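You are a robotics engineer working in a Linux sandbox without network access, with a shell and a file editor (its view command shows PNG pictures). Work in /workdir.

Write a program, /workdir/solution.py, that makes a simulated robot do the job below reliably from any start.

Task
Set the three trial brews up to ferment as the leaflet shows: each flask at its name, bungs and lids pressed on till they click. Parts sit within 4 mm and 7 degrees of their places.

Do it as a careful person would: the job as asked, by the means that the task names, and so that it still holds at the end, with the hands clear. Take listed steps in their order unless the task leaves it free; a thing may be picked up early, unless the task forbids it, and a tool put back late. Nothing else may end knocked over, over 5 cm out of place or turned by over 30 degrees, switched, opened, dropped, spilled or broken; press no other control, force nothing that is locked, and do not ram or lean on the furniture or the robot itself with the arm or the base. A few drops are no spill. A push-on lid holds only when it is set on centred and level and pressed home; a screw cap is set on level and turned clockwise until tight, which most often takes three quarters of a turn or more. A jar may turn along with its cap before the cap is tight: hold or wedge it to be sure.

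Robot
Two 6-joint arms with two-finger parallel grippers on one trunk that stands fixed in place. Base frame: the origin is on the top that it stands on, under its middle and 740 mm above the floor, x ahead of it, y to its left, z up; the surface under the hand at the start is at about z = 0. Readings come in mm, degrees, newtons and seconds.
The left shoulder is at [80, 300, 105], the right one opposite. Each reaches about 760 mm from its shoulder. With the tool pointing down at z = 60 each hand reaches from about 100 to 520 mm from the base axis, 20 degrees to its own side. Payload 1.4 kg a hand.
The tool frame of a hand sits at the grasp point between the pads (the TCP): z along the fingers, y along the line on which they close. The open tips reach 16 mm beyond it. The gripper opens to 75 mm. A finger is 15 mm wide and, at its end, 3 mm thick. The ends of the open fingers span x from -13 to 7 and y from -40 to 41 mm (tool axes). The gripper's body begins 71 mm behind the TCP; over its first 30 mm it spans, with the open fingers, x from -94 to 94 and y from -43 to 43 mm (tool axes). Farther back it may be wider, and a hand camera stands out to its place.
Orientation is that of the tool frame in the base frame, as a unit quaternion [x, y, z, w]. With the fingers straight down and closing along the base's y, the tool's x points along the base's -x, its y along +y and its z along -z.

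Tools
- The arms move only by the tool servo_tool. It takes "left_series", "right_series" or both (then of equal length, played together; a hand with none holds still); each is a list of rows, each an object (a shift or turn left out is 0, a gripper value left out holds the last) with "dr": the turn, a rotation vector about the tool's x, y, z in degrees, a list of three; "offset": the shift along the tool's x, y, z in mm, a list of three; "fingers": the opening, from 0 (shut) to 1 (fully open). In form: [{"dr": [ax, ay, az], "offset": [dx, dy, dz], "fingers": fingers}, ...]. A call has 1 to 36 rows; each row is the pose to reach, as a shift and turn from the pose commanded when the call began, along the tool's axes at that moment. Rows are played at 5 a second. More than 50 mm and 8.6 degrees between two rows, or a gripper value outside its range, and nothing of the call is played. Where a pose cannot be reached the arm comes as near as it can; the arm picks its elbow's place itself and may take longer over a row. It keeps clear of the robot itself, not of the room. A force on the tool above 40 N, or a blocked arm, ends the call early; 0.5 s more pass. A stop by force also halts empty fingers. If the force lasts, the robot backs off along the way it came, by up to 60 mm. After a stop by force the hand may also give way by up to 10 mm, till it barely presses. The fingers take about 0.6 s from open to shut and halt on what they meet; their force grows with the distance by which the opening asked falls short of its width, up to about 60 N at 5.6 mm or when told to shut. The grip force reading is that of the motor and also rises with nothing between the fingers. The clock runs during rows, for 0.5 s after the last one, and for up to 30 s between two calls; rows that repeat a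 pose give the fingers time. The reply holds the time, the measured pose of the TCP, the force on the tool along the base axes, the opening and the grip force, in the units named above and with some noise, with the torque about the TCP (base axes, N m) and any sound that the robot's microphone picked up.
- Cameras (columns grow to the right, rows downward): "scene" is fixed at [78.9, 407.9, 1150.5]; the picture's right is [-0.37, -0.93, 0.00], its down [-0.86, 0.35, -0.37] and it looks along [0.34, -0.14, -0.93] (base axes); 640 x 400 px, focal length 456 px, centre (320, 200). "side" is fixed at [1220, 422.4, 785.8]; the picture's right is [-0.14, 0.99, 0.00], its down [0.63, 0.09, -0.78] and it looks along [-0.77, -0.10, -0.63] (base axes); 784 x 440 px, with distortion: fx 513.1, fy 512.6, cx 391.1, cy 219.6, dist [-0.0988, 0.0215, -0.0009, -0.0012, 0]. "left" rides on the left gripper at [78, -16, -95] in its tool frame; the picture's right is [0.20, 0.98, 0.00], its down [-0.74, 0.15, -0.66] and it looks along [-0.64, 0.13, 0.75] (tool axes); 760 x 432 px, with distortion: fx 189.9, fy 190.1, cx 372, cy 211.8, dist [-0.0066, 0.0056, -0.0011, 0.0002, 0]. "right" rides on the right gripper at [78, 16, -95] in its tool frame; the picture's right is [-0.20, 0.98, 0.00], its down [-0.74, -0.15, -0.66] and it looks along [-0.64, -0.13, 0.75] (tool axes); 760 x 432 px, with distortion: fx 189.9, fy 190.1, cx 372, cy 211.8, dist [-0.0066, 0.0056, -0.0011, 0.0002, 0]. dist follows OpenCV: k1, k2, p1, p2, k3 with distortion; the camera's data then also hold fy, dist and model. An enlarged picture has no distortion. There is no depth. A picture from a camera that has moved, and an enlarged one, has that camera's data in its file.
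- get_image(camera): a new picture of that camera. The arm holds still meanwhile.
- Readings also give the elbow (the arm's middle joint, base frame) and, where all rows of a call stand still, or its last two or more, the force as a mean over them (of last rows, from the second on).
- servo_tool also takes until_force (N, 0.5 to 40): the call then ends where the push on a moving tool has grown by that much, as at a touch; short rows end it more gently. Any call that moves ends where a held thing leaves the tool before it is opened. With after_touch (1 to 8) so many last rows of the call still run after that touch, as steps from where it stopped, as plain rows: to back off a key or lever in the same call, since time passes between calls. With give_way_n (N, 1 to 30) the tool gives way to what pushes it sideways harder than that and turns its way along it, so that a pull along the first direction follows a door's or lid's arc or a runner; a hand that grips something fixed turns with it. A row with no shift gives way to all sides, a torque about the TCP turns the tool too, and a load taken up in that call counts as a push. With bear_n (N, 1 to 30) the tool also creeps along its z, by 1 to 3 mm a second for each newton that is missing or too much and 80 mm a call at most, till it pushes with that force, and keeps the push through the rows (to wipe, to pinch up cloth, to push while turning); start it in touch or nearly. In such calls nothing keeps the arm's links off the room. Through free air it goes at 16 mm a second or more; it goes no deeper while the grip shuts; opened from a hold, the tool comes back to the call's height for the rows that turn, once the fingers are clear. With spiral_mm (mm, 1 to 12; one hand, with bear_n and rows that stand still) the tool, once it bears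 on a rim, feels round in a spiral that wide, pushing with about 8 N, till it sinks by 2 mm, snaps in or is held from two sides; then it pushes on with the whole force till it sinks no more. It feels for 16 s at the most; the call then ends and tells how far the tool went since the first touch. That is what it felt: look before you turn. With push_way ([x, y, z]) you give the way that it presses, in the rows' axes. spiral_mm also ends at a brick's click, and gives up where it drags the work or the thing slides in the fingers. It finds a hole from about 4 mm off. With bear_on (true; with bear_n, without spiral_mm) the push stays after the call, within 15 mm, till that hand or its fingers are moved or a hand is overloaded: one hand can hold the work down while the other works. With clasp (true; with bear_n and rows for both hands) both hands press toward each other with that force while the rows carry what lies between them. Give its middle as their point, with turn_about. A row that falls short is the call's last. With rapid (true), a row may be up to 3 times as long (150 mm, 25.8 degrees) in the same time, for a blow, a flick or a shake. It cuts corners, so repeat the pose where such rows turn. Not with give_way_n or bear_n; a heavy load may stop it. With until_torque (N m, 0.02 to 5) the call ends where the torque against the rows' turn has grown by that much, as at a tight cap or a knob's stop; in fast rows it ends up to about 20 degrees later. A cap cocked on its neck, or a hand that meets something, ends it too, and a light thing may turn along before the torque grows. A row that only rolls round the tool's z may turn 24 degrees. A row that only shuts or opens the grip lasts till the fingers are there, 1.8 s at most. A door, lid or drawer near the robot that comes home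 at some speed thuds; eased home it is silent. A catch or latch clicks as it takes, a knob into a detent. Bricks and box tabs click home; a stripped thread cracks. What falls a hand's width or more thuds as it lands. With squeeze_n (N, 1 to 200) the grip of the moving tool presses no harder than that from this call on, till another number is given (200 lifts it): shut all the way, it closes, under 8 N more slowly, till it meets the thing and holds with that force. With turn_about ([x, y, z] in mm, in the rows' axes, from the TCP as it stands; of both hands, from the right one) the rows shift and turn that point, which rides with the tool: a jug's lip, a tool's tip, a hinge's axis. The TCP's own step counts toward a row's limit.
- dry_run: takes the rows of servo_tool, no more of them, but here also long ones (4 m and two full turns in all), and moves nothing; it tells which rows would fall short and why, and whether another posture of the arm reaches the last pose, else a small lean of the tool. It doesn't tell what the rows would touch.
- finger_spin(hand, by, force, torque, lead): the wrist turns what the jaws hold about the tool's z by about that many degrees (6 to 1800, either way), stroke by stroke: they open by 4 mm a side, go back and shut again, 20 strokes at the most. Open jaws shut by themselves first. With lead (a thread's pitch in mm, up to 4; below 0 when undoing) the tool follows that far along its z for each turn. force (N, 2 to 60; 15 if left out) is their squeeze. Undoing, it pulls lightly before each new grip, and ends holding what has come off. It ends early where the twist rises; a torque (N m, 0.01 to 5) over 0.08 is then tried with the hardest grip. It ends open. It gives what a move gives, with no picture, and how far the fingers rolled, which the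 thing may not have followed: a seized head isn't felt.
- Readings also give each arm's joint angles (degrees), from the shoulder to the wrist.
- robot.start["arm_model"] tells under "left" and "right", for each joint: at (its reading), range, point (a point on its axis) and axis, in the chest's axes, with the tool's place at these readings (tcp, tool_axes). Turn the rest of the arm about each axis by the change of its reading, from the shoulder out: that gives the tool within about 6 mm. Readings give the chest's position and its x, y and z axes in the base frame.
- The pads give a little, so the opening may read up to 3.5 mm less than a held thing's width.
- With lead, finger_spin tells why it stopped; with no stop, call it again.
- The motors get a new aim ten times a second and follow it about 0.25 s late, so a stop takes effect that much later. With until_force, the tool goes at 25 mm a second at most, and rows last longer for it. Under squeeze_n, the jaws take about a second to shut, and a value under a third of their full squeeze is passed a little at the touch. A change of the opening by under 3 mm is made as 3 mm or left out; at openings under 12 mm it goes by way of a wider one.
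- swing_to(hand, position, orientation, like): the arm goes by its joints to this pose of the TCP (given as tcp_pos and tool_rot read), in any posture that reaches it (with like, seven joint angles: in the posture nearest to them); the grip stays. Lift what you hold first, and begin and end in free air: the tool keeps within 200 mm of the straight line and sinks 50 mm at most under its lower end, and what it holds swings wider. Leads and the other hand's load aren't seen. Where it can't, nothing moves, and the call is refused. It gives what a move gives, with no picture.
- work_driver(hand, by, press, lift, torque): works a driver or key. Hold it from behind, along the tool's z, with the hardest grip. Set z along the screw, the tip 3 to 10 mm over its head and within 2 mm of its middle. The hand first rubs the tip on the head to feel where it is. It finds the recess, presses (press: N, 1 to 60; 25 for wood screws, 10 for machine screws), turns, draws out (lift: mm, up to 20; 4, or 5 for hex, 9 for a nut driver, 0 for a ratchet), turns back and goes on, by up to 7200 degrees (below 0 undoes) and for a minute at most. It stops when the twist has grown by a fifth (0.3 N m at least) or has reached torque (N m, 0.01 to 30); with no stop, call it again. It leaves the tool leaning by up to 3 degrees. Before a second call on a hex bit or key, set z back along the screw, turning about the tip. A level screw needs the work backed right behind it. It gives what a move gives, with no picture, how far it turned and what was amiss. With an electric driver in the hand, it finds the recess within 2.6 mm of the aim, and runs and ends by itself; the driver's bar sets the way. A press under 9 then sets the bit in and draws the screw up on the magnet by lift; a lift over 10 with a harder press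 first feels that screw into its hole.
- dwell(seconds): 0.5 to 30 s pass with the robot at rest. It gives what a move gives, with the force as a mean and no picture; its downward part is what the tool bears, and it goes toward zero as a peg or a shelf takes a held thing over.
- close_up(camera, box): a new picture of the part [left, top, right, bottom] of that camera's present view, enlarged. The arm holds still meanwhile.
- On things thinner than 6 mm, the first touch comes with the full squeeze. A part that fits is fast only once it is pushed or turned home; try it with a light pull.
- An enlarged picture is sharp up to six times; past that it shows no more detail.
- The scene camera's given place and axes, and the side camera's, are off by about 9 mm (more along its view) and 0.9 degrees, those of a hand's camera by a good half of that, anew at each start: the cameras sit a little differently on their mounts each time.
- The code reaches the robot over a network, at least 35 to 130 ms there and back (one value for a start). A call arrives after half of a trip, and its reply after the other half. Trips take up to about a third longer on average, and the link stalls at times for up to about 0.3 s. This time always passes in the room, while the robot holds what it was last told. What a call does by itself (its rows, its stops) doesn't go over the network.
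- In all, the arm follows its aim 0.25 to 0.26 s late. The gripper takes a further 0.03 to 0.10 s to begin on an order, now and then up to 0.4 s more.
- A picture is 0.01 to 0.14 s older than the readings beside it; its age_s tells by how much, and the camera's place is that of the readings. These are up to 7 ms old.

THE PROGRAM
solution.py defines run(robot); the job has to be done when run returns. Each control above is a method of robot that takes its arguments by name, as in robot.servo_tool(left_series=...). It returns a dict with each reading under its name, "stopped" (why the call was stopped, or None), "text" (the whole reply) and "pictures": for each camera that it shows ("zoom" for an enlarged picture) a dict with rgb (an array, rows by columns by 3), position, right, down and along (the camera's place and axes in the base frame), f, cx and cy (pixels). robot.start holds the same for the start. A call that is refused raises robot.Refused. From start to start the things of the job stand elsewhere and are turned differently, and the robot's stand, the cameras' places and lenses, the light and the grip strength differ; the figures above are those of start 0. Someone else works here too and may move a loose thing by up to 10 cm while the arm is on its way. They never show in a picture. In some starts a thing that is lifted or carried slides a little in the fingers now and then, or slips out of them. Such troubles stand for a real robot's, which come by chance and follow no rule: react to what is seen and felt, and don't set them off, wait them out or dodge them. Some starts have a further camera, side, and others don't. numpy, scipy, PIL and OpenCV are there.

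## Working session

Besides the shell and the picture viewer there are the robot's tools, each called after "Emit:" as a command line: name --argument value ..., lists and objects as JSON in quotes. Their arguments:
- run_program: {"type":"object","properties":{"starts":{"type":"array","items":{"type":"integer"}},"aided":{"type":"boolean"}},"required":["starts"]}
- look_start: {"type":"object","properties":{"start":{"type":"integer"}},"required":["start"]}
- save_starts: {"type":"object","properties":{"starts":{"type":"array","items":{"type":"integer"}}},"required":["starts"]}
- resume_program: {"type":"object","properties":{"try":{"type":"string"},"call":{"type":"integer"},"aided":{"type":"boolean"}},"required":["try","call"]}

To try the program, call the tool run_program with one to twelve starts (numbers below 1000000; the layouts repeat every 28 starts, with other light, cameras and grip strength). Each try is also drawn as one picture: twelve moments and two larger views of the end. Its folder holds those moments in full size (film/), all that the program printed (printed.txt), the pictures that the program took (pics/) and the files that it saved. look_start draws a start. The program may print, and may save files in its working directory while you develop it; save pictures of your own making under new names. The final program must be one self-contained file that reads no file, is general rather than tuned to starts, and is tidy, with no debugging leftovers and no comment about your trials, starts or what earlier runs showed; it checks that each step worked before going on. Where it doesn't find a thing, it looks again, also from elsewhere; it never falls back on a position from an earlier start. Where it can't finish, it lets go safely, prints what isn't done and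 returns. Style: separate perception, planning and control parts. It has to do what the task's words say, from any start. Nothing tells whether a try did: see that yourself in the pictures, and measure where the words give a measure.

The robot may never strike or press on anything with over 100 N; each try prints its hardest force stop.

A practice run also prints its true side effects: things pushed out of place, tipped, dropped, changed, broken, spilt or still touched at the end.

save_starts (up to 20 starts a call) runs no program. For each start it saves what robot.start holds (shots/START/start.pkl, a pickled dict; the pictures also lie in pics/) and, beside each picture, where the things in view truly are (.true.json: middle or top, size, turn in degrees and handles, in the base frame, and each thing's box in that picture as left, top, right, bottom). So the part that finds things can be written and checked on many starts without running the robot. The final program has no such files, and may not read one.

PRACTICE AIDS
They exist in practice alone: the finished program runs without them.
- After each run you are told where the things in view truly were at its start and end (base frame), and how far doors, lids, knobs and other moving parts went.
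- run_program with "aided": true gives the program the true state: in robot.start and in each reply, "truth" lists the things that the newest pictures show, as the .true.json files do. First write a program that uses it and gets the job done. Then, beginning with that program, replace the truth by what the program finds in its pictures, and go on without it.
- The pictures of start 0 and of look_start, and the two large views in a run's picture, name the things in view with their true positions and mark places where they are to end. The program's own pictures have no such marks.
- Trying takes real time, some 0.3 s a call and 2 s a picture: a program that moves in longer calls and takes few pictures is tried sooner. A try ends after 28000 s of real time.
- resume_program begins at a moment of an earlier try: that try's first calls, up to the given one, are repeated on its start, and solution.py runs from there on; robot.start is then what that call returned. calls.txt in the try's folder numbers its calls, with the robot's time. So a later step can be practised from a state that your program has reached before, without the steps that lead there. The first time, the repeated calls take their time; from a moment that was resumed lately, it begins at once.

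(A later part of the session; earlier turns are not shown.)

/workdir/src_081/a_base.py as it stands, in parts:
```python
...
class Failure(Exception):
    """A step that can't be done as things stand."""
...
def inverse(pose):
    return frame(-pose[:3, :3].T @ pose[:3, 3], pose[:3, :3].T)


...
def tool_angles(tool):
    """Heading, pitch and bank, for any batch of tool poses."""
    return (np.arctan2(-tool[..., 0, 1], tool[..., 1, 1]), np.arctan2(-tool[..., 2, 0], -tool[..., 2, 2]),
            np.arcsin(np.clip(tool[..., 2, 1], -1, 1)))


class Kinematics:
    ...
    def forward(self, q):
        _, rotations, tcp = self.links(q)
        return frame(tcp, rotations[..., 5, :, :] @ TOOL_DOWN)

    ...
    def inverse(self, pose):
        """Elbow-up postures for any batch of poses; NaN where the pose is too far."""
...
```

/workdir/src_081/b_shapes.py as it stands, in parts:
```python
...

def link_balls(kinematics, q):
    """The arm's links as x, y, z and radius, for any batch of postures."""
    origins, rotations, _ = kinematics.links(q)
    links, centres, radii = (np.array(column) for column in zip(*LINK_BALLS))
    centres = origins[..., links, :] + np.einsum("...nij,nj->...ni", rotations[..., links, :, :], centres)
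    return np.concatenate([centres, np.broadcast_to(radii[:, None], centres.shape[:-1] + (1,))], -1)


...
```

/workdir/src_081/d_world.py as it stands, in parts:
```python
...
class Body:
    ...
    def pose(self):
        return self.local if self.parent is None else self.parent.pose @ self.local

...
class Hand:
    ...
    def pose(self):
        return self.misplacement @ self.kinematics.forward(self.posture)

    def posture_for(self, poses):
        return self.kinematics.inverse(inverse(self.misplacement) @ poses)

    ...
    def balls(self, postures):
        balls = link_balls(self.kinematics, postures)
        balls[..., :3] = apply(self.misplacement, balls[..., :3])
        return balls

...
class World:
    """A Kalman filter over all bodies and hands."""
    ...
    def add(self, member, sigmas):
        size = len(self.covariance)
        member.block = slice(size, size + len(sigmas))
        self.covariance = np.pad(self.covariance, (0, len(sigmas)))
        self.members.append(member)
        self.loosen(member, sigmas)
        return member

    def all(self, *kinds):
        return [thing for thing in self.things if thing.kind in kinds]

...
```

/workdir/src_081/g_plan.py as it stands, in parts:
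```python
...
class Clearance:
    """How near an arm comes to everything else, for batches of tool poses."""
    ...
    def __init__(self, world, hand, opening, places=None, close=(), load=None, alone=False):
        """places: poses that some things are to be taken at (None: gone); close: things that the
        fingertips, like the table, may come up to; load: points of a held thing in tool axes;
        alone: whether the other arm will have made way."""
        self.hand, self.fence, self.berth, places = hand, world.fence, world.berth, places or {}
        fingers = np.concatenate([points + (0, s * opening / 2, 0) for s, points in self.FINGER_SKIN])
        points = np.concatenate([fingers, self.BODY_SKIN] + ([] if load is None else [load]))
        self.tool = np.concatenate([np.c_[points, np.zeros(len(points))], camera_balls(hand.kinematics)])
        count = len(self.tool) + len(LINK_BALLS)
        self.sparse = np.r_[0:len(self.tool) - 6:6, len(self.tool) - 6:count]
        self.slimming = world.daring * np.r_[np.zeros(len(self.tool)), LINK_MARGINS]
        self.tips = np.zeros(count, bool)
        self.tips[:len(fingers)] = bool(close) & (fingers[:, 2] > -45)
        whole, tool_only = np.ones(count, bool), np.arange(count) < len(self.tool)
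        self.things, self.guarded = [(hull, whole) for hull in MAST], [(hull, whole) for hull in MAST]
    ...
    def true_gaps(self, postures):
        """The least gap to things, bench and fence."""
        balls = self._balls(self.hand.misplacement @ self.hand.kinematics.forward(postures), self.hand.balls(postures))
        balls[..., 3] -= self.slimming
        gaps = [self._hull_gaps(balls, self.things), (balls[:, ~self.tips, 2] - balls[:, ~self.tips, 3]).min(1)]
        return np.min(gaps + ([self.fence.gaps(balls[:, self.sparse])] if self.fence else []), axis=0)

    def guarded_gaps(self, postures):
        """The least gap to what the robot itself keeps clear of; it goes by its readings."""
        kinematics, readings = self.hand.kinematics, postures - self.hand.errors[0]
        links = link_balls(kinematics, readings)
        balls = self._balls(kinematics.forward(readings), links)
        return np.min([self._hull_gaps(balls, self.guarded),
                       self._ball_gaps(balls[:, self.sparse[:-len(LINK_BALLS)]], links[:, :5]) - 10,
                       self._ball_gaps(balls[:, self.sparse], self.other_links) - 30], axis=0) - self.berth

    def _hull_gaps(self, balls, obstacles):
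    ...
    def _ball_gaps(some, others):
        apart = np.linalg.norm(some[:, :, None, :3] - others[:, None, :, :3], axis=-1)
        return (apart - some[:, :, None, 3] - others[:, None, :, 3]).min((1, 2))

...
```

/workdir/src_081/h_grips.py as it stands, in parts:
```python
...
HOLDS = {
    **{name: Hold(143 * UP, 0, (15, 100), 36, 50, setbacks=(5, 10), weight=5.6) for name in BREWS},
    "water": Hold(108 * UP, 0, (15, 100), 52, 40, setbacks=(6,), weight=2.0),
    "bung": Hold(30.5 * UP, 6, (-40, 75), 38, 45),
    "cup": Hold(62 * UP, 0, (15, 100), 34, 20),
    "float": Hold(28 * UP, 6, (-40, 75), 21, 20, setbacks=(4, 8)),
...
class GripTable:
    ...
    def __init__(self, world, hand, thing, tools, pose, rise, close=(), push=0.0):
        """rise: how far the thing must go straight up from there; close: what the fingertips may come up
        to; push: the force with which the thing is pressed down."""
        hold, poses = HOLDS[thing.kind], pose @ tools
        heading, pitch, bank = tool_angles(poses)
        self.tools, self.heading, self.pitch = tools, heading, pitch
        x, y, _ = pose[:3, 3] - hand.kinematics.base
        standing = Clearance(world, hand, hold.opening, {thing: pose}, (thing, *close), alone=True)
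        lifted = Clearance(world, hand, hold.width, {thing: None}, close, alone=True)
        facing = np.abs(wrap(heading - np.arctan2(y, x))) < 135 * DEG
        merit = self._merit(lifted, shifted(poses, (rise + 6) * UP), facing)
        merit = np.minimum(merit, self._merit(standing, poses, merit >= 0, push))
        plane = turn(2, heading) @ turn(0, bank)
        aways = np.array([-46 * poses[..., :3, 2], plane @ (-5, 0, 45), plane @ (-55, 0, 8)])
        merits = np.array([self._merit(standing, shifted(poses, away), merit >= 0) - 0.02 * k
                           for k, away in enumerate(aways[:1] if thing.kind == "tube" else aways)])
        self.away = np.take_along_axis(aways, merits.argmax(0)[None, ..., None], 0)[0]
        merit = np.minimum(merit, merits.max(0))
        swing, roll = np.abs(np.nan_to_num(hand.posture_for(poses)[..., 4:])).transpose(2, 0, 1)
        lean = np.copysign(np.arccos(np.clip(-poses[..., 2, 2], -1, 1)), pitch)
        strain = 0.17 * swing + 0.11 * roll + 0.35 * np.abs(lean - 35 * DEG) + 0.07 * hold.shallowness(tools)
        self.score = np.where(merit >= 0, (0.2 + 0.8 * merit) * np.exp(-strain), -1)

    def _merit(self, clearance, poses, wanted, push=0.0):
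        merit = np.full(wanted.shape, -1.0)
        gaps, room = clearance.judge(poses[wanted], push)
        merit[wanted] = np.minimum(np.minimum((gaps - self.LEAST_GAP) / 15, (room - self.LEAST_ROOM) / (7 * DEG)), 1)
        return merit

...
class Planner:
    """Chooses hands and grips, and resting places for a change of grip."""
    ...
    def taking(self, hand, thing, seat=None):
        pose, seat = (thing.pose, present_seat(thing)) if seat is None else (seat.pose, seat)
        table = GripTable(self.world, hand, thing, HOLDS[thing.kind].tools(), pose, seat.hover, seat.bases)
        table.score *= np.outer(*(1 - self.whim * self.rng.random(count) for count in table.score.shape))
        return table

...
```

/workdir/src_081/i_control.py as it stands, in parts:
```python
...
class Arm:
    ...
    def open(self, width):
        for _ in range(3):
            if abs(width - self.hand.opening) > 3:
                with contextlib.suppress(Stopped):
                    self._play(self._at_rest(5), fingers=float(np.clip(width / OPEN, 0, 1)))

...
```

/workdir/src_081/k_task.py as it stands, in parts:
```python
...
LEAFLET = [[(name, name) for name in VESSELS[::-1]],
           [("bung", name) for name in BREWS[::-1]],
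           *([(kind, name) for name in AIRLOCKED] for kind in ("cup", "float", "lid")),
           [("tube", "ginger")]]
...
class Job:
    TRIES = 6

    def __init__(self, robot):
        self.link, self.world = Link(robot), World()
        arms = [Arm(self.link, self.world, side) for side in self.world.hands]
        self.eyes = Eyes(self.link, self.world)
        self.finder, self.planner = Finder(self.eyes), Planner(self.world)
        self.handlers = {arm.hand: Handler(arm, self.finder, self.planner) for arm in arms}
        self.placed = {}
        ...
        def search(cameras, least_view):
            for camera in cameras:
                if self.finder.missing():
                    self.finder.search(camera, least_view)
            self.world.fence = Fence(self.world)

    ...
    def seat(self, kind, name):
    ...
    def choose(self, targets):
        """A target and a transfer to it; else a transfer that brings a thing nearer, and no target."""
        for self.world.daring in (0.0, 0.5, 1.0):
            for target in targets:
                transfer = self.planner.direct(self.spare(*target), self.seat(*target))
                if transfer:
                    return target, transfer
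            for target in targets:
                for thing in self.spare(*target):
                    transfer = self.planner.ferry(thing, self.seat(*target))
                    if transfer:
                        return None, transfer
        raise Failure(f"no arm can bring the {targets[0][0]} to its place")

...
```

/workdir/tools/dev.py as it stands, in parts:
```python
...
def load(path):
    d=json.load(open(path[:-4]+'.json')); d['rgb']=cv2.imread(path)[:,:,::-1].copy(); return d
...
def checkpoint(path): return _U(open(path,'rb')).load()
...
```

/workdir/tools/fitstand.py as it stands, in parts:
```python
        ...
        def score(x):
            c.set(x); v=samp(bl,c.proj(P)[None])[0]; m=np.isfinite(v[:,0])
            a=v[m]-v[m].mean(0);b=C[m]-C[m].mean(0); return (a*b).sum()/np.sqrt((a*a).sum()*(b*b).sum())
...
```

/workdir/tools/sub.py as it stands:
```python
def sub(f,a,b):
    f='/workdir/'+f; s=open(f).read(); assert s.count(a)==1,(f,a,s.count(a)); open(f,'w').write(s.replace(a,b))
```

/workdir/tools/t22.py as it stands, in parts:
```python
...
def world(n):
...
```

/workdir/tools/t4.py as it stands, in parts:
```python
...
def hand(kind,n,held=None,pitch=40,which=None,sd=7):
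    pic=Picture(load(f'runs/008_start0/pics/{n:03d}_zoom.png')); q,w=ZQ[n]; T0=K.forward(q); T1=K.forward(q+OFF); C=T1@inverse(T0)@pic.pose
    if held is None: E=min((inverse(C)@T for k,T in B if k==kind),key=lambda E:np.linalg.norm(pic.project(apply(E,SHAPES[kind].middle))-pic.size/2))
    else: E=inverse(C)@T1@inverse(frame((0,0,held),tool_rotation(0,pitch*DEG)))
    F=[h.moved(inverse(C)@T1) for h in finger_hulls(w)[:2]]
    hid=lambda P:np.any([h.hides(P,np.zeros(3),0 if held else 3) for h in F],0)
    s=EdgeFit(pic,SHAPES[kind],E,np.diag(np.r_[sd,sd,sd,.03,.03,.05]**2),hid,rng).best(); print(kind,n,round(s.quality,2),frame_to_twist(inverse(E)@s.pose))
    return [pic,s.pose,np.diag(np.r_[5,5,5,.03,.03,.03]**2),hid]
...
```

```bash
cd /workdir; cat > /tmp/v.py <<'E'
exec(open('tools/dev.py').read())
def cap(P,a,b):
    t=np.clip((P-a)@(b-a)/((b-a)@(b-a)),0,1); return np.linalg.norm(P-a-t[...,None]*(b-a),axis=-1)
def pts(T,a,b,w,n=7):
    L=np.concatenate([np.linspace(a,b,n)*(1,s,1)+(0,s*w,0) for s in (-1,1)]); return np.einsum('nij,mj->nmi',T[:,:3,:3],L)+T[:,None,:3,3]
x=np.array([-0.7,5.3,14.2,0.4,19.5,-80.3,58.,34.8,67.4])
for f in ('runs/077_start103/ck_760.pkl','runs/068_start19/ck_751.pkl'):
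    job=checkpoint(f); W=job.world; W.daring=0.; W.berth=0.; hand=W.hands['left']; k=hand.kinematics
    lid=min([l for l in W.all('lid') if l.parent is None],key=lambda l:l.pose[0,3]); print(f,lid.pose[:2,3],np.degrees(hand.errors[0]),hand.foot.pose[:3,3])
    for op in (68.6,58.):
        HOLDS['lid'].opening=op
        T=Planner(W).taking(hand,lid); P=lid.pose@T.tools; ok=T.score>=0
        q=hand.posture_for(P[ok]); C=Clearance(W,hand,op,{lid:lid.pose},(lid,),alone=True); RD=k.forward(q-hand.errors[0])
        c=cap(pts(RD,x[:3],x[3:6],op/2),np.array([60,300-x[6],x[7]]),np.array([60,300+x[6],x[7]])).min(1)-x[8]
        print(' opening',op,ok.sum())
        for s,h,p,tg,gg,cc in sorted(zip(T.score[ok],np.degrees(T.heading[ok]),np.degrees(T.pitch[ok]),C.true_gaps(q),C.guarded_gaps(q),c),reverse=True)[:12]: print(f'   {s:.2f} h{h:.0f} p{p:.0f} true {tg:.0f} guard {gg:.0f} capsule {cc:.0f}')
E
python3 /tmp/v.py
```

```text
runs/077_start103/ck_760.pkl [ 44.93 142.62] [-0.01  1.08 -0.22 -2.47  1.77  1.44] [ 48.95 298.8    0.89]
 opening 68.6 31
   0.49 h-50 p-30 true 18 guard 16 capsule 3
   0.39 h-50 p-25 true 19 guard 13 capsule 4
   0.37 h-58 p-15 true 12 guard 11 capsule 9
   0.34 h-58 p-20 true 11 guard 15 capsule 8
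   0.34 h-43 p-35 true 12 guard 13 capsule -1
   0.32 h-50 p-15 true 22 guard 10 capsule 4
   0.32 h-50 p-35 true 12 guard 19 capsule 3
   0.31 h-50 p-20 true 20 guard 10 capsule 4
   0.31 h-58 p-10 true 15 guard 9 capsule 9
   0.30 h-43 p-20 true 25 guard 10 capsule -0
   0.29 h-50 p-10 true 22 guard 9 capsule 3
   0.29 h-43 p-25 true 25 guard 10 capsule -0
 opening 58.0 42
   0.51 h-50 p-25 true 23 guard 16 capsule 6
   0.50 h-50 p-30 true 21 guard 20 capsule 5
   0.48 h-58 p-15 true 15 guard 14 capsule 10
   0.43 h-58 p-20 true 13 guard 18 capsule 10
   0.42 h-43 p-30 true 21 guard 14 capsule 2
   0.40 h-50 p-20 true 25 guard 13 capsule 6
   0.37 h-58 p-25 true 12 guard 21 capsule 9
   0.35 h-58 p-10 true 16 guard 10 capsule 9
   0.34 h-43 p-35 true 12 guard 17 capsule 2
   0.33 h-43 p-15 true 30 guard 10 capsule 2
   0.33 h-43 p-10 true 30 guard 10 capsule 1
   0.33 h-58 p-30 true 11 guard 23 capsule 9
runs/068_start19/ck_751.pkl [ 40.54 150.  ] [-0.01  1.17 -0.31 -2.47  1.72  0.87] [ 42.76 305.3    1.33]
 opening 68.6 28
   0.47 h-50 p-30 true 19 guard 15 capsule 3
   0.40 h-58 p-20 true 12 guard 14 capsule 8
   0.36 h-50 p-25 true 20 guard 12 capsule 3
   0.34 h-43 p-35 true 12 guard 12 capsule -1
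   0.33 h-58 p-15 true 14 guard 10 capsule 8
   0.32 h-50 p-35 true 12 guard 18 capsule 2
   0.31 h-58 p-25 true 10 guard 17 capsule 7
   0.31 h-50 p-15 true 21 guard 10 capsule 3
   0.30 h-50 p-20 true 20 guard 10 capsule 3
   0.29 h-58 p-10 true 15 guard 9 capsule 8
   0.28 h-43 p-25 true 18 guard 10 capsule -1
   0.27 h-58 p-5 true 17 guard 8 capsule 7
 opening 58.0 41
   0.51 h-50 p-30 true 21 guard 19 capsule 5
   0.48 h-50 p-25 true 23 guard 15 capsule 5
   0.44 h-58 p-15 true 14 guard 13 capsule 9
   0.44 h-58 p-20 true 13 guard 17 capsule 9
   0.39 h-43 p-30 true 21 guard 13 capsule 1
   0.37 h-58 p-25 true 12 guard 20 capsule 8
   0.37 h-50 p-20 true 24 guard 12 capsule 5
   0.34 h-43 p-35 true 12 guard 16 capsule 1
   0.32 h-43 p-15 true 22 guard 10 capsule 1
   0.32 h-50 p-35 true 12 guard 21 capsule 4
   0.32 h-50 p-15 true 24 guard 10 capsule 5
   0.31 h-35 p-20 true 21 guard 10 capsule -2
```

```bash
cd /workdir; cat > /tmp/e.py <<'E'
exec(open('tools/sub.py').read())
sub('src/b_shapes.py','''def link_balls(kinematics, q):''','''def finger_cores(opening):
    """Points along the middle of each finger, in tool axes."""
    return np.array([(0, s * (opening / 2 + y), z) for s in (-1, 1) for y, z in np.linspace((2.5, 14), (17, -66), 7)])


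def link_balls(kinematics, q):''')
s=open('src/b_shapes.py').read().rstrip('\n')
s+='''


def plate_guard(kinematics):
    """Balls along the plate of an arm's foot, which the robot keeps the cores of the fingers out of."""
    return np.array([(*(kinematics.base + (0, y, 35)), 64) for y in np.linspace(-58, 58, 7)])

'''
open('src/b_shapes.py','w').write(s)
sub('src/g_plan.py','''        fingers = np.concatenate([points + (0, s * opening / 2, 0) for s, points in self.FINGER_SKIN])
''','''        self.cores = finger_cores(opening)
        self.plates = np.concatenate([plate_guard(owner.kinematics) for owner in world.hands.values()])
        fingers = np.concatenate([self.cores, *(points + (0, s * opening / 2, 0) for s, points in self.FINGER_SKIN)])
''')
sub('src/g_plan.py','''        return np.min([self._hull_gaps(balls, self.guarded),
''','''        return np.min([self._hull_gaps(balls, self.guarded),
                       self._ball_gaps(balls[:, :len(self.cores)], self.plates[None]),
''')
sub('src/k_task.py','''        raise Failure(f"no arm can bring''','''        self.world.berth = 0.0
        raise Failure(f"no arm can bring''')
sub('src/k_task.py','TRIES = 6','TRIES = 8')
E
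tail -c 200 src/b_shapes.py | cat -A | tail -4; python3 /tmp/e.py; cat > /tmp/v2.py <<'E'
exec(open('tools/dev.py').read())
D=pickle.load(open('runs/082_start131/dry.pkl','rb'))
W=World(); hand=W.hands['left']; k=hand.kinematics; W.hands['right'].read=np.array([-1.2,0,0,-1,0,0])
C=Clearance(W,hand,68.6,alone=True); G=[];bad=[]
for Ps,g,t in D:
    if 'joint' in t: continue
    m=re.search(r'row ([\d, ]+) \(row \d+: the arm would meet',t); short=[int(x) for x in m[1].split(',')] if m else []
    G.append(C.guarded_gaps(k.inverse(Ps[-1:]))[0]); bad.append(len(Ps) in short)
G=np.array(G);bad=np.array(bad)
for lo in np.arange(-10,25,2.5): m=(G>=lo)&(G<lo+2.5); print(lo,m.sum(),bad[m].sum())
E
python3 /tmp/v2.py; python3 /tmp/v.py | grep -v "^ opening 58" | head -14; cat tools/t81.py
```

```text
on't let a hand's camera or the middle of a finger into."""$
    x, y, _ = kinematics.base$
    return [box_hull((x - 48, y - 114, 0), (x + 48, y + 114, 54)), round_hull([(69, 0), (69, 114)], (x, y))]$
$
-10.0 11 11
-7.5 23 21
-5.0 48 45
-2.5 94 60
0.0 74 38
2.5 85 30
5.0 65 5
7.5 41 5
10.0 35 2
12.5 35 0
15.0 21 0
17.5 26 0
20.0 20 0
22.5 23 0
runs/077_start103/ck_760.pkl [ 44.93 142.62] [-0.01  1.08 -0.22 -2.47  1.77  1.44] [ 48.95 298.8    0.89]
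 opening 68.6 17
   0.37 h-58 p-15 true 12 guard 11 capsule 9
   0.34 h-58 p-20 true 11 guard 12 capsule 8
   0.31 h-58 p-10 true 15 guard 9 capsule 9
   0.29 h-58 p-25 true 10 guard 11 capsule 8
   0.29 h-58 p-5 true 16 guard 9 capsule 8
   0.25 h-58 p-0 true 18 guard 7 capsule 7
   0.24 h-58 p-30 true 8 guard 11 capsule 8
   0.23 h-50 p-15 true 22 guard 8 capsule 4
   0.23 h-50 p-20 true 20 guard 8 capsule 4
   0.21 h-50 p-10 true 22 guard 7 capsule 3
   0.21 h-50 p-25 true 19 guard 7 capsule 4
   0.20 h-50 p-30 true 18 guard 7 capsule 3
exec(open('tools/dev.py').read())
W=World()
for k,p in true_bodies(27):
    b=W.add(Body(k,p),spread(1,1)); W.things.append(b)
st=W.one('stand')
h=W.add(Body('holder',upright((226,-105,0),166*DEG)),spread(1,1)); W.things.append(h)
for b in W.all('cup','tube'): W.attach(b,h)
for h in W.hands.values():
    h.read=h.command=np.array([h.kinematics.sign*70,-20,-10,-12,0,0])*DEG
W.fence=Fence(W); P=Planner(W)
def show(t): 
    return None if t is None else (t.hand.side,t.thing.kind,round(t.score,3),np.degrees([t.grip.heading,tool_angles(t.grip.tool)[1]]).round(),t.grip.tool[:3,3].round(),t.grip.away.round(),t.seat.pose[:3,3].round())
for n in ('water','ginger','cider'):
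    b=W.one(n); print(n,show(P.direct([b],well_seat(st,n))))
    b.parent=st; b.local=upright(WELLS[n])
T=W.one('plum')
for W.daring in (0,.5,1):
    t0=time.time(); print(W.daring,P.taking(W.hands['right'],T).score.max(),show(P.direct([T],well_seat(st,'plum'))),show(P.ferry(T,well_seat(st,'plum'))),time.time()-t0)
W.daring=1; H=W.hands['right']; hold=HOLDS['plum']
poses=T.pose@hold.tools()
cl=Clearance(W,H,hold.opening,{T:T.pose},(T,),alone=True)
flat=poses.reshape(-1,4,4); g,r=cl.judge(flat)
for i in np.argsort(-np.where(r>0,g,-99))[:8]:
    q=H.posture_for(flat[i])[None]
    out=[]
    for sh in (36*UP,-46*flat[i][:3,2],45*UP):
        a,b=cl.judge(shifted(flat[i],sh)[None]); out.append((a.round(1),np.degrees(b).round(1)))
    print(np.degrees(tool_angles(flat[i])).round(),(flat[i][:3,3]-T.pose[:3,3]).round(),g[i].round(1),np.degrees(r[i]).round(1),cl.true_gaps(q),cl.guarded_gaps(q),out)
    balls=cl._balls(H.kinematics.forward(q),H.balls(q)); print('  fence',W.fence.gaps(balls[:,cl.sparse]))
```

```bash
cd /workdir; cat > /tmp/v.py <<'E'
exec(open('tools/dev.py').read())
seen=set(); runs=[]
for run in sorted(glob.glob('runs/07[157]_start*')+glob.glob('runs/068_start*'),reverse=True):
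    L=int(run.split('start')[1])%28
    if L not in seen and len(glob.glob(run+'/ck_*.pkl'))>=14: seen.add(L); runs.append((L,run))
if sys.argv[1]=='0': print('missing layouts',set(range(28))-seen)
for L,run in sorted(runs)[int(sys.argv[1])::2]:
    out=[]
    for f in sorted(glob.glob(run+'/ck_*.pkl'),key=lambda f:int(f.split('_')[-1][:-4])):
        job=checkpoint(f); job.world.daring=job.world.berth=job.planner.whim=0.; job.planner.rng=np.random.default_rng(0)
        T=[[t for t in ts if t not in job.placed] for ts in LEAFLET]; T=[t for t in T if t]
        if not T or T[0][0][0] not in ('bung','float','lid'): continue
        try: t,tr=job.choose(T[0]); out.append(f"{tr.thing.kind[0]}{tr.hand.side[0].upper()}{'' if t else '~'}{tr.score:.2f}"+('!' if job.world.daring else ''))
        except Failure as e: out.append('FAIL')
    print(L,run[5:],*out,flush=True)
E
export OMP_NUM_THREADS=1 OPENBLAS_NUM_THREADS=1; (python3 /tmp/v.py 0 > /tmp/o0 & python3 /tmp/v.py 1 > /tmp/o1; wait); cat /tmp/o0 /tmp/o1 | sort -n
```

```text
0 075_start84 bL1.18 bL1.19 bL1.01 fL1.08 fL0.70 lL1.16 lR~0.79
missing layouts set()
1 077_start113 bL0.90 bL0.91 bL0.98 fL0.58 fL0.79 lL0.57 lL0.86
2 075_start86 bL1.03 bL1.02 bL0.63 fL0.87 fL0.56 lL1.18 lL1.05
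3 075_start87 bL1.19 bL1.13 bL1.11 fL0.90 FAIL fL1.10 lL0.91 lL0.24
4 071_start4 bL1.14 bL1.12 bL1.04 fL1.11 fL0.81 lL1.09 lL0.61
5 077_start89 bL1.18 bL1.05 bL1.10 fL0.90 fL~0.88 fL1.15 lL0.97 lL0.68
6 075_start90 bL1.19 bL1.15 bL1.13 fL1.12 fL0.84 lL1.05 lL~0.71 lL1.15
7 075_start91 bL1.18 bL1.18 bL0.90 fL0.91 fL0.34 lL1.16 lL0.61
8 075_start92 bL1.18 bL1.18 bL0.88 fL0.98 fL0.72 lL1.18 lL0.58
9 075_start93 bL1.19 bL1.20 bL1.07 fL0.74 fL0.62 lL1.00 lL~0.91 lL1.03
10 075_start94 bL1.19 bL1.18 bL0.89 fL0.97 fL0.19 lL0.98 lL~0.62 lL1.07
11 077_start95 bL1.11 bL1.04 bL0.70 fL1.10 fL0.98 lL0.87 lL1.15
12 075_start96 bL1.19 bL1.05 bL1.19 fL0.98 fL0.83 lL0.85 lL0.58
13 071_start69 bL1.18 bL1.18 bL0.74 fL0.96 fL0.35 lL1.18 lL0.51
14 075_start98 bL1.18 bL1.14 bL1.05 fL0.96 fL0.77 lL1.02 lL0.47
15 077_start99 bL1.19 bL1.03 bL0.71 fL1.09 fL0.90 lL1.18 lL0.55
16 071_start72 bL1.19 bL1.14 bL0.96 fL1.13 fL0.68 lL0.99 lL~0.91 lL0.73
17 077_start101 bL1.19 bL1.05 bL1.08 fL0.99 fL0.56 lL0.97 lL~0.78 lL1.02
18 068_start18 bL1.11 bL1.13 bL1.05 fL0.35 fL~0.27 fL1.11 lL0.63 lL~0.55 lL0.76
19 077_start103 bL1.12 bL1.10 bL0.95 fL0.95 fL~0.44 fL1.11 lL0.96 lL~0.41 lL0.76
20 071_start20 bL1.19 bL1.19 bL0.82 fL1.07 fL~0.75 fL1.11 lL0.85 lL0.31
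21 077_start105 bL1.19 bL1.18 bL1.13 fL0.95 fL0.87 lL0.98 lL~0.91 lL1.03
22 071_start78 bL1.18 bL0.92 bL0.49 fL0.92 fL0.79 lL1.12 lL0.60
23 071_start79 bL1.18 bL1.19 bL1.18 fL1.05 fL0.46 lL0.94 lL0.45
24 071_start80 bL1.12 bL0.96 bL0.53 fL0.95 fL0.69 lL1.18 lL0.69
25 071_start81 bL1.18 bL0.91 bL0.77 fL0.97 fL0.60 lL1.18 lL0.64
26 077_start110 bL0.98 bL1.16 bL0.91 fL0.95 fL~0.72 fL0.82 lL1.10 FAIL lL0.70
27 077_start55 bL1.07 bL0.98 bL~0.38 bL0.94 fL1.06 fL~0.98 fL0.87 lL0.77 lL~0.44 lL0.78
```

```bash
cd /workdir; for r in 075_start87 077_start110; do cut -c1-130 runs/$r/log.txt | grep "checkpoint\|chose\|take \|FAIL\|!!" | grep -v heard | tail -22 | head -18; done; cat > /tmp/v.py <<'E'
exec(open('tools/dev.py').read())
_pg=plate_guard
for run,kind,placed in (('runs/075_start87','float',10),('runs/077_start110','lid',12)):
    for f in sorted(glob.glob(run+'/ck_*.pkl'),key=lambda f:int(f.split('_')[-1][:-4])):
        job=checkpoint(f)
        if len(job.placed)==placed: break
    W=job.world; W.daring=0.; W.berth=0.
    th=[l for l in W.all(kind) if l.parent is None][0]; print(f,th.pose[:2,3])
    for hand in W.hands.values():
        k=hand.kinematics; op=HOLDS[kind].opening
        plate_guard=lambda k:_pg(k)-(0,0,0,60)
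        T=Planner(W).taking(hand,th); P=th.pose@T.tools; ok=T.score>=0
        print(hand.side,ok.sum(),hand.foot.pose[:2,3])
        if not ok.any(): continue
        q=hand.posture_for(P[ok]); C=Clearance(W,hand,op,{th:th.pose},(th,),alone=True); g0=C.guarded_gaps(q)
        plate_guard=_pg; C=Clearance(W,hand,op,{th:th.pose},(th,),alone=True)
        for s,h,p,tg,gg,cc in sorted(zip(T.score[ok],np.degrees(T.heading[ok]),np.degrees(T.pitch[ok]),C.true_gaps(q),g0,C.guarded_gaps(q)),reverse=True)[:10]: print(f'   {s:.2f} h{h:.0f} p{p:.0f} true {tg:.0f} guard {gg:.0f} new {cc:.0f}')
E
python3 /tmp/v.py
```

```text
 [620 t721] take L float h33/p-40 on holder
== checkpoint 654 placed 10 real 1757 wait 1667
 chose ('float', 'cider') 1.1 [366.7  21.3]
 [654 t764] take L float h-43/p45 on cup
  FAIL come_in the arm can't reach there
  FAIL put the float can't be set down as it is held
  FAIL put the float can't be set down as it is held
 chose ('float', 'cider') 1.06 [366.5  21.7]
 [706 t823] take L float h-43/p50 on cup
== checkpoint 741 placed 11 real 1945 wait 1845
 chose ('lid', 'plum') 0.91 [123.9  54.8]
 [741 t862] take L lid h-122/p35 on cup
  FAIL take the lid has been moved
 chose ('lid', 'plum') 0.77 [56.8 92. ]
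 [750 t874] take L lid h-169/p35 on cup
== checkpoint 795 placed 12 real 2084 wait 1977
 chose ('lid', 'cider') 0.24 [ 67.9 -17.6]
 [795 t928] take L lid h-176/p45 on cup
== checkpoint 638 placed 9 real 1664 wait 1596
 chose ('float', 'plum') 0.95 [192.9 148.7]
 [638 t696] take L float h-92/p40 on cup
== checkpoint 676 placed 10 real 1797 wait 1724
 chose None 0.72 [105.4 160.5]
 [676 t747] take L float h-58/p-15 on bench
== checkpoint 709 placed 10 real 1938 wait 1859
 chose ('float', 'cider') 0.82 [413.4 448. ]
 [709 t792] take L float h22/p50 on cup
== checkpoint 742 placed 11 real 2070 wait 1987
 chose ('lid', 'plum') 1.1 [-38.9 105.4]
 [742 t834] take L lid h-98/p35 on cup
== checkpoint 794 placed 12 real 2309 wait 2222
 chose None 0.22 [125.2 223.6]
 [794 t900] take L lid h-6/p-20 on bench
== checkpoint 828 placed 12 real 2424 wait 2333
 chose ('lid', 'cider') 0.7 [327.6 406.7]
 [828 t941] take L lid h23/p45 on cup
runs/075_start87/ck_609.pkl [129.76 242.27]
left 1 [ 50.01 297.06]
   0.14 h11 p-15 true 5 guard 5 new 3
right 19 [  54.73 -305.5 ]
   0.37 h138 p50 true 14 guard 11 new -9
   0.31 h138 p50 true 15 guard 11 new -7
   0.30 h138 p50 true 15 guard 13 new -4
   0.30 h131 p50 true 14 guard 10 new -9
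   0.28 h131 p50 true 12 guard 8 new -12
   0.25 h138 p45 true 15 guard 10 new -4
   0.25 h131 p50 true 15 guard 11 new -7
   0.21 h123 p50 true 14 guard 9 new -10
   0.21 h138 p45 true 15 guard 7 new -7
   0.20 h123 p50 true 12 guard 7 new -12
runs/077_start110/ck_794.pkl [125.23 223.62]
left 3 [ 68.79 309.75]
   0.20 h-6 p-20 true 10 guard 7 new 5
   0.18 h1 p-20 true 12 guard 6 new -0
   0.16 h-6 p-15 true 11 guard 6 new 5
right 0 [  47.31 -292.52]
```

```bash
cd /workdir; cat > /tmp/e.py <<'E'
exec(open('tools/sub.py').read())
sub('src/g_plan.py','''for owner in world.hands.values()])
        fingers''','''for owner in world.hands.values()])
        self.plates[:, 3] -= 7 * world.daring
        fingers''')
E
python3 /tmp/e.py; grep -n "daring\|berth" src/*.py; cat > /tmp/v.py <<'E'
exec(open('tools/dev.py').read())
for run,placed in (('runs/075_start87',10),('runs/077_start110',12),('runs/075_start87',10)):
    for f in sorted(glob.glob(run+'/ck_*.pkl'),key=lambda f:int(f.split('_')[-1][:-4])):
        job=checkpoint(f)
        if len(job.placed)==placed: break
    job.world.daring=job.world.berth=job.planner.whim=0.; job.planner.rng=np.random.default_rng(0)
    T=[[t for t in ts if t not in job.placed] for ts in LEAFLET]; T=[t for t in T if t]
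    t0=time.time(); t,tr=job.choose(T[0]); print(f,job.world.daring,tr.hand.side,tr.score,np.degrees([tr.grip.heading,tool_angles(tr.grip.tool)[1]]),tr.seat.pose[:3,3],time.time()-t0)
E
python3 /tmp/v.py; cut -c1-150 runs/075_start87/log.txt | sed -n '/checkpoint 609/,/checkpoint 654/p' | grep -v "round\| bear " | head -40
```

```text
src/d_world.py:130:        self.berth = 0.0          # a further margin that the robot wants round itself
src/d_world.py:131:        self.daring = 0.0         # the share of the margin round the arms' links that is given up
src/g_plan.py:40:        self.hand, self.fence, self.berth, places = hand, world.fence, world.berth, places or {}
src/g_plan.py:43:        self.plates[:, 3] -= 7 * world.daring
src/g_plan.py:49:        self.slimming = world.daring * np.r_[np.zeros(len(self.tool)), LINK_MARGINS]
src/g_plan.py:91:                       self._ball_gaps(balls[:, self.sparse], self.other_links) - 30], axis=0) - self.berth
src/i_control.py:91:                self.world.berth += 4 * ("meet" in short[2])
src/k_task.py:100:        for self.world.daring in (0.0, 0.5, 1.0):
src/k_task.py:110:        self.world.berth = 0.0
src/k_task.py:175:                trouble, self.world.berth, self.planner.whim = None, 0.0, 0.0
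runs/075_start87/ck_609.pkl 0.5 left 0.1554234445576827 [ 10.53 -15.  ] [235.  45.   0.] 6.529630661010742
runs/077_start110/ck_794.pkl 1.0 left 0.16189965657643104 [ -6.25 -15.  ] [325. 405.   0.] 3.0114035606384277
runs/075_start87/ck_609.pkl 0.5 left 0.1554234445576827 [ 10.53 -15.  ] [235.  45.   0.] 6.896859645843506
== checkpoint 609 placed 10 real 1633 wait 1560
[609 t690] place float:ci
 chose None 0.42 [129.8 242.3]
 [609 t690] park L 1.22
 [609 t690] take R float h138/p50 on bench
  [616] right float 87/88 at [129.9 241.5   0.2] tilt 0.1
  !! 617 ["right hand out of reach, approached as far as the arm can: row 2 (row 2: the arm would meet the robot's body; short by 3.0 mm and 0.0 degre
  lead from 6.0 to 29.0 [ 0.5  2.   3.2 -5.7  0.6 -0.5] planned [0. 0. 0. 0. 0. 0.] F [-1.4, -2.2, 0.7]
  FAIL glide out of reach, approached as far as the arm can: row 2 (row 2: the arm would meet the robot's body; short by 3.0 mm and 0.0 degrees)
[617 t707] recover out of reach, approached as far as the arm can: row 2 (row 2: the arm would meet the robot's body; short by 3.0 mm and 0.0 degrees)
 [618] glide miss [-0.7 -1.2  1.4] z 74.1
[619 t709] place float:ci
 chose None 0.12 [129.9 241.5]
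 [619 t709] park R 1.22
 [620 t721] take L float h33/p-40 on holder
  [626] left float 89/89 at [129.7 242.    0.2] tilt 0.1
  [627] glide miss [-0.8 -0.3  0.5] z 45.6
  [628] come_in miss [-0.5  0.   0.6] z 33.3
  [629] left float 94/96 at [129.6 242.    0.2] tilt 0.2
  [630] shut 18.9 16.2
  [631] left float 95/95 at [-13.2   0.5  31.3] tilt 2.4 w 18.9
  [632] glide miss [-0.1 -0.1 -0. ] z 62.9
  [633] left float 94/94 at [-13.    0.7  31.4] tilt 0.9 w 18.9
 [633 t738] put L on holder
  leaving 0.37 h62/p-38
  [637] left float 74/89 off [-29.4  46.9  27.5] tilt [-10.7  -1. ] w 18.9
  [640] scene holder 43/42, float 55/56 off [-0.1  2.2 19.1] tilt [-0.1 -0.7] w 18.9
  [641] side holder 48/49, float 54/53 off [ 0.1  1.7 19.2] tilt [-0.4  0.5] w 18.9
  [642] left holder 62/62, float 50/46 off [ 0.1  1.7 19.1] tilt [-0.2  0.2] w 18.9
  [643] come_in miss [-1.2  0.1 -1.9] z 76.5
  [644] left holder 68/67, float 46/49 off [-1.2  1.6 12.6] tilt [ 1.4 -0.9] w 18.9
  [644 t751] _lower L on holder h62/p-38
   [645] glide miss [-0.8  0.2  0.5] z 70.9
   [646] left holder 69/69, float 49/47 off [-0.2  1.4  6.3] tilt [ 0.3 -0.4] w 18.9
   [647] glide miss [-0.5  0.6  0.5] z 64.9
   [648] left holder 67/67, float NO 48/48 off [0.2 1.2 0.4] tilt [ 0.1 -0.1] w 18.9
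   [649] press 2.0 [370.3  28.9  64.7] F [-1.4, 0.0, 1.9]
   [650] left holder 68/68, float 46/49 off [2.3 1.5 0.4] tilt [-4.1 -0.4] w 18.9
  [650 t758] _let_go L on holder h62/p-38
  true [('float', [368, 28, 47], -95, 0), ('older', [346, -7, 35], -125, 0)]
```

```bash
cd /workdir; cat > /tmp/e.py <<'E'
exec(open('tools/sub.py').read())
sub('src/h_grips.py','''        self.tools, self.heading, self.pitch = tools, heading, pitch
''','''        self.tools, self.heading, self.pitch = tools, heading, pitch
        self.least_gap, self.least_room = np.array([self.LEAST_GAP, self.LEAST_ROOM]) * (1 - 0.5 * world.daring)
''')
sub('src/h_grips.py','(gaps - self.LEAST_GAP) / 15, (room - self.LEAST_ROOM)','(gaps - self.least_gap) / 15, (room - self.least_room)')
sub('src/d_world.py',"# the share of the margin round the arms' links that is given up","# from 0 to 1: how far the usual margins are given up")
E
python3 /tmp/e.py; python3 /tmp/v.py; awk 'length>120' src/*.py; tools/build.sh None
```

```text
runs/075_start87/ck_609.pkl 0.5 left 0.20422268677368138 [ 10.53 -15.  ] [235.  45.   0.] 7.745031833648682
runs/077_start110/ck_794.pkl 1.0 left 0.26708806469421786 [ -6.25 -15.  ] [325. 405.   0.] 4.618056297302246
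runs/075_start87/ck_609.pkl 0.5 left 0.20422268677368138 [ 10.53 -15.  ] [235.  45.   0.] 7.623200416564941
```

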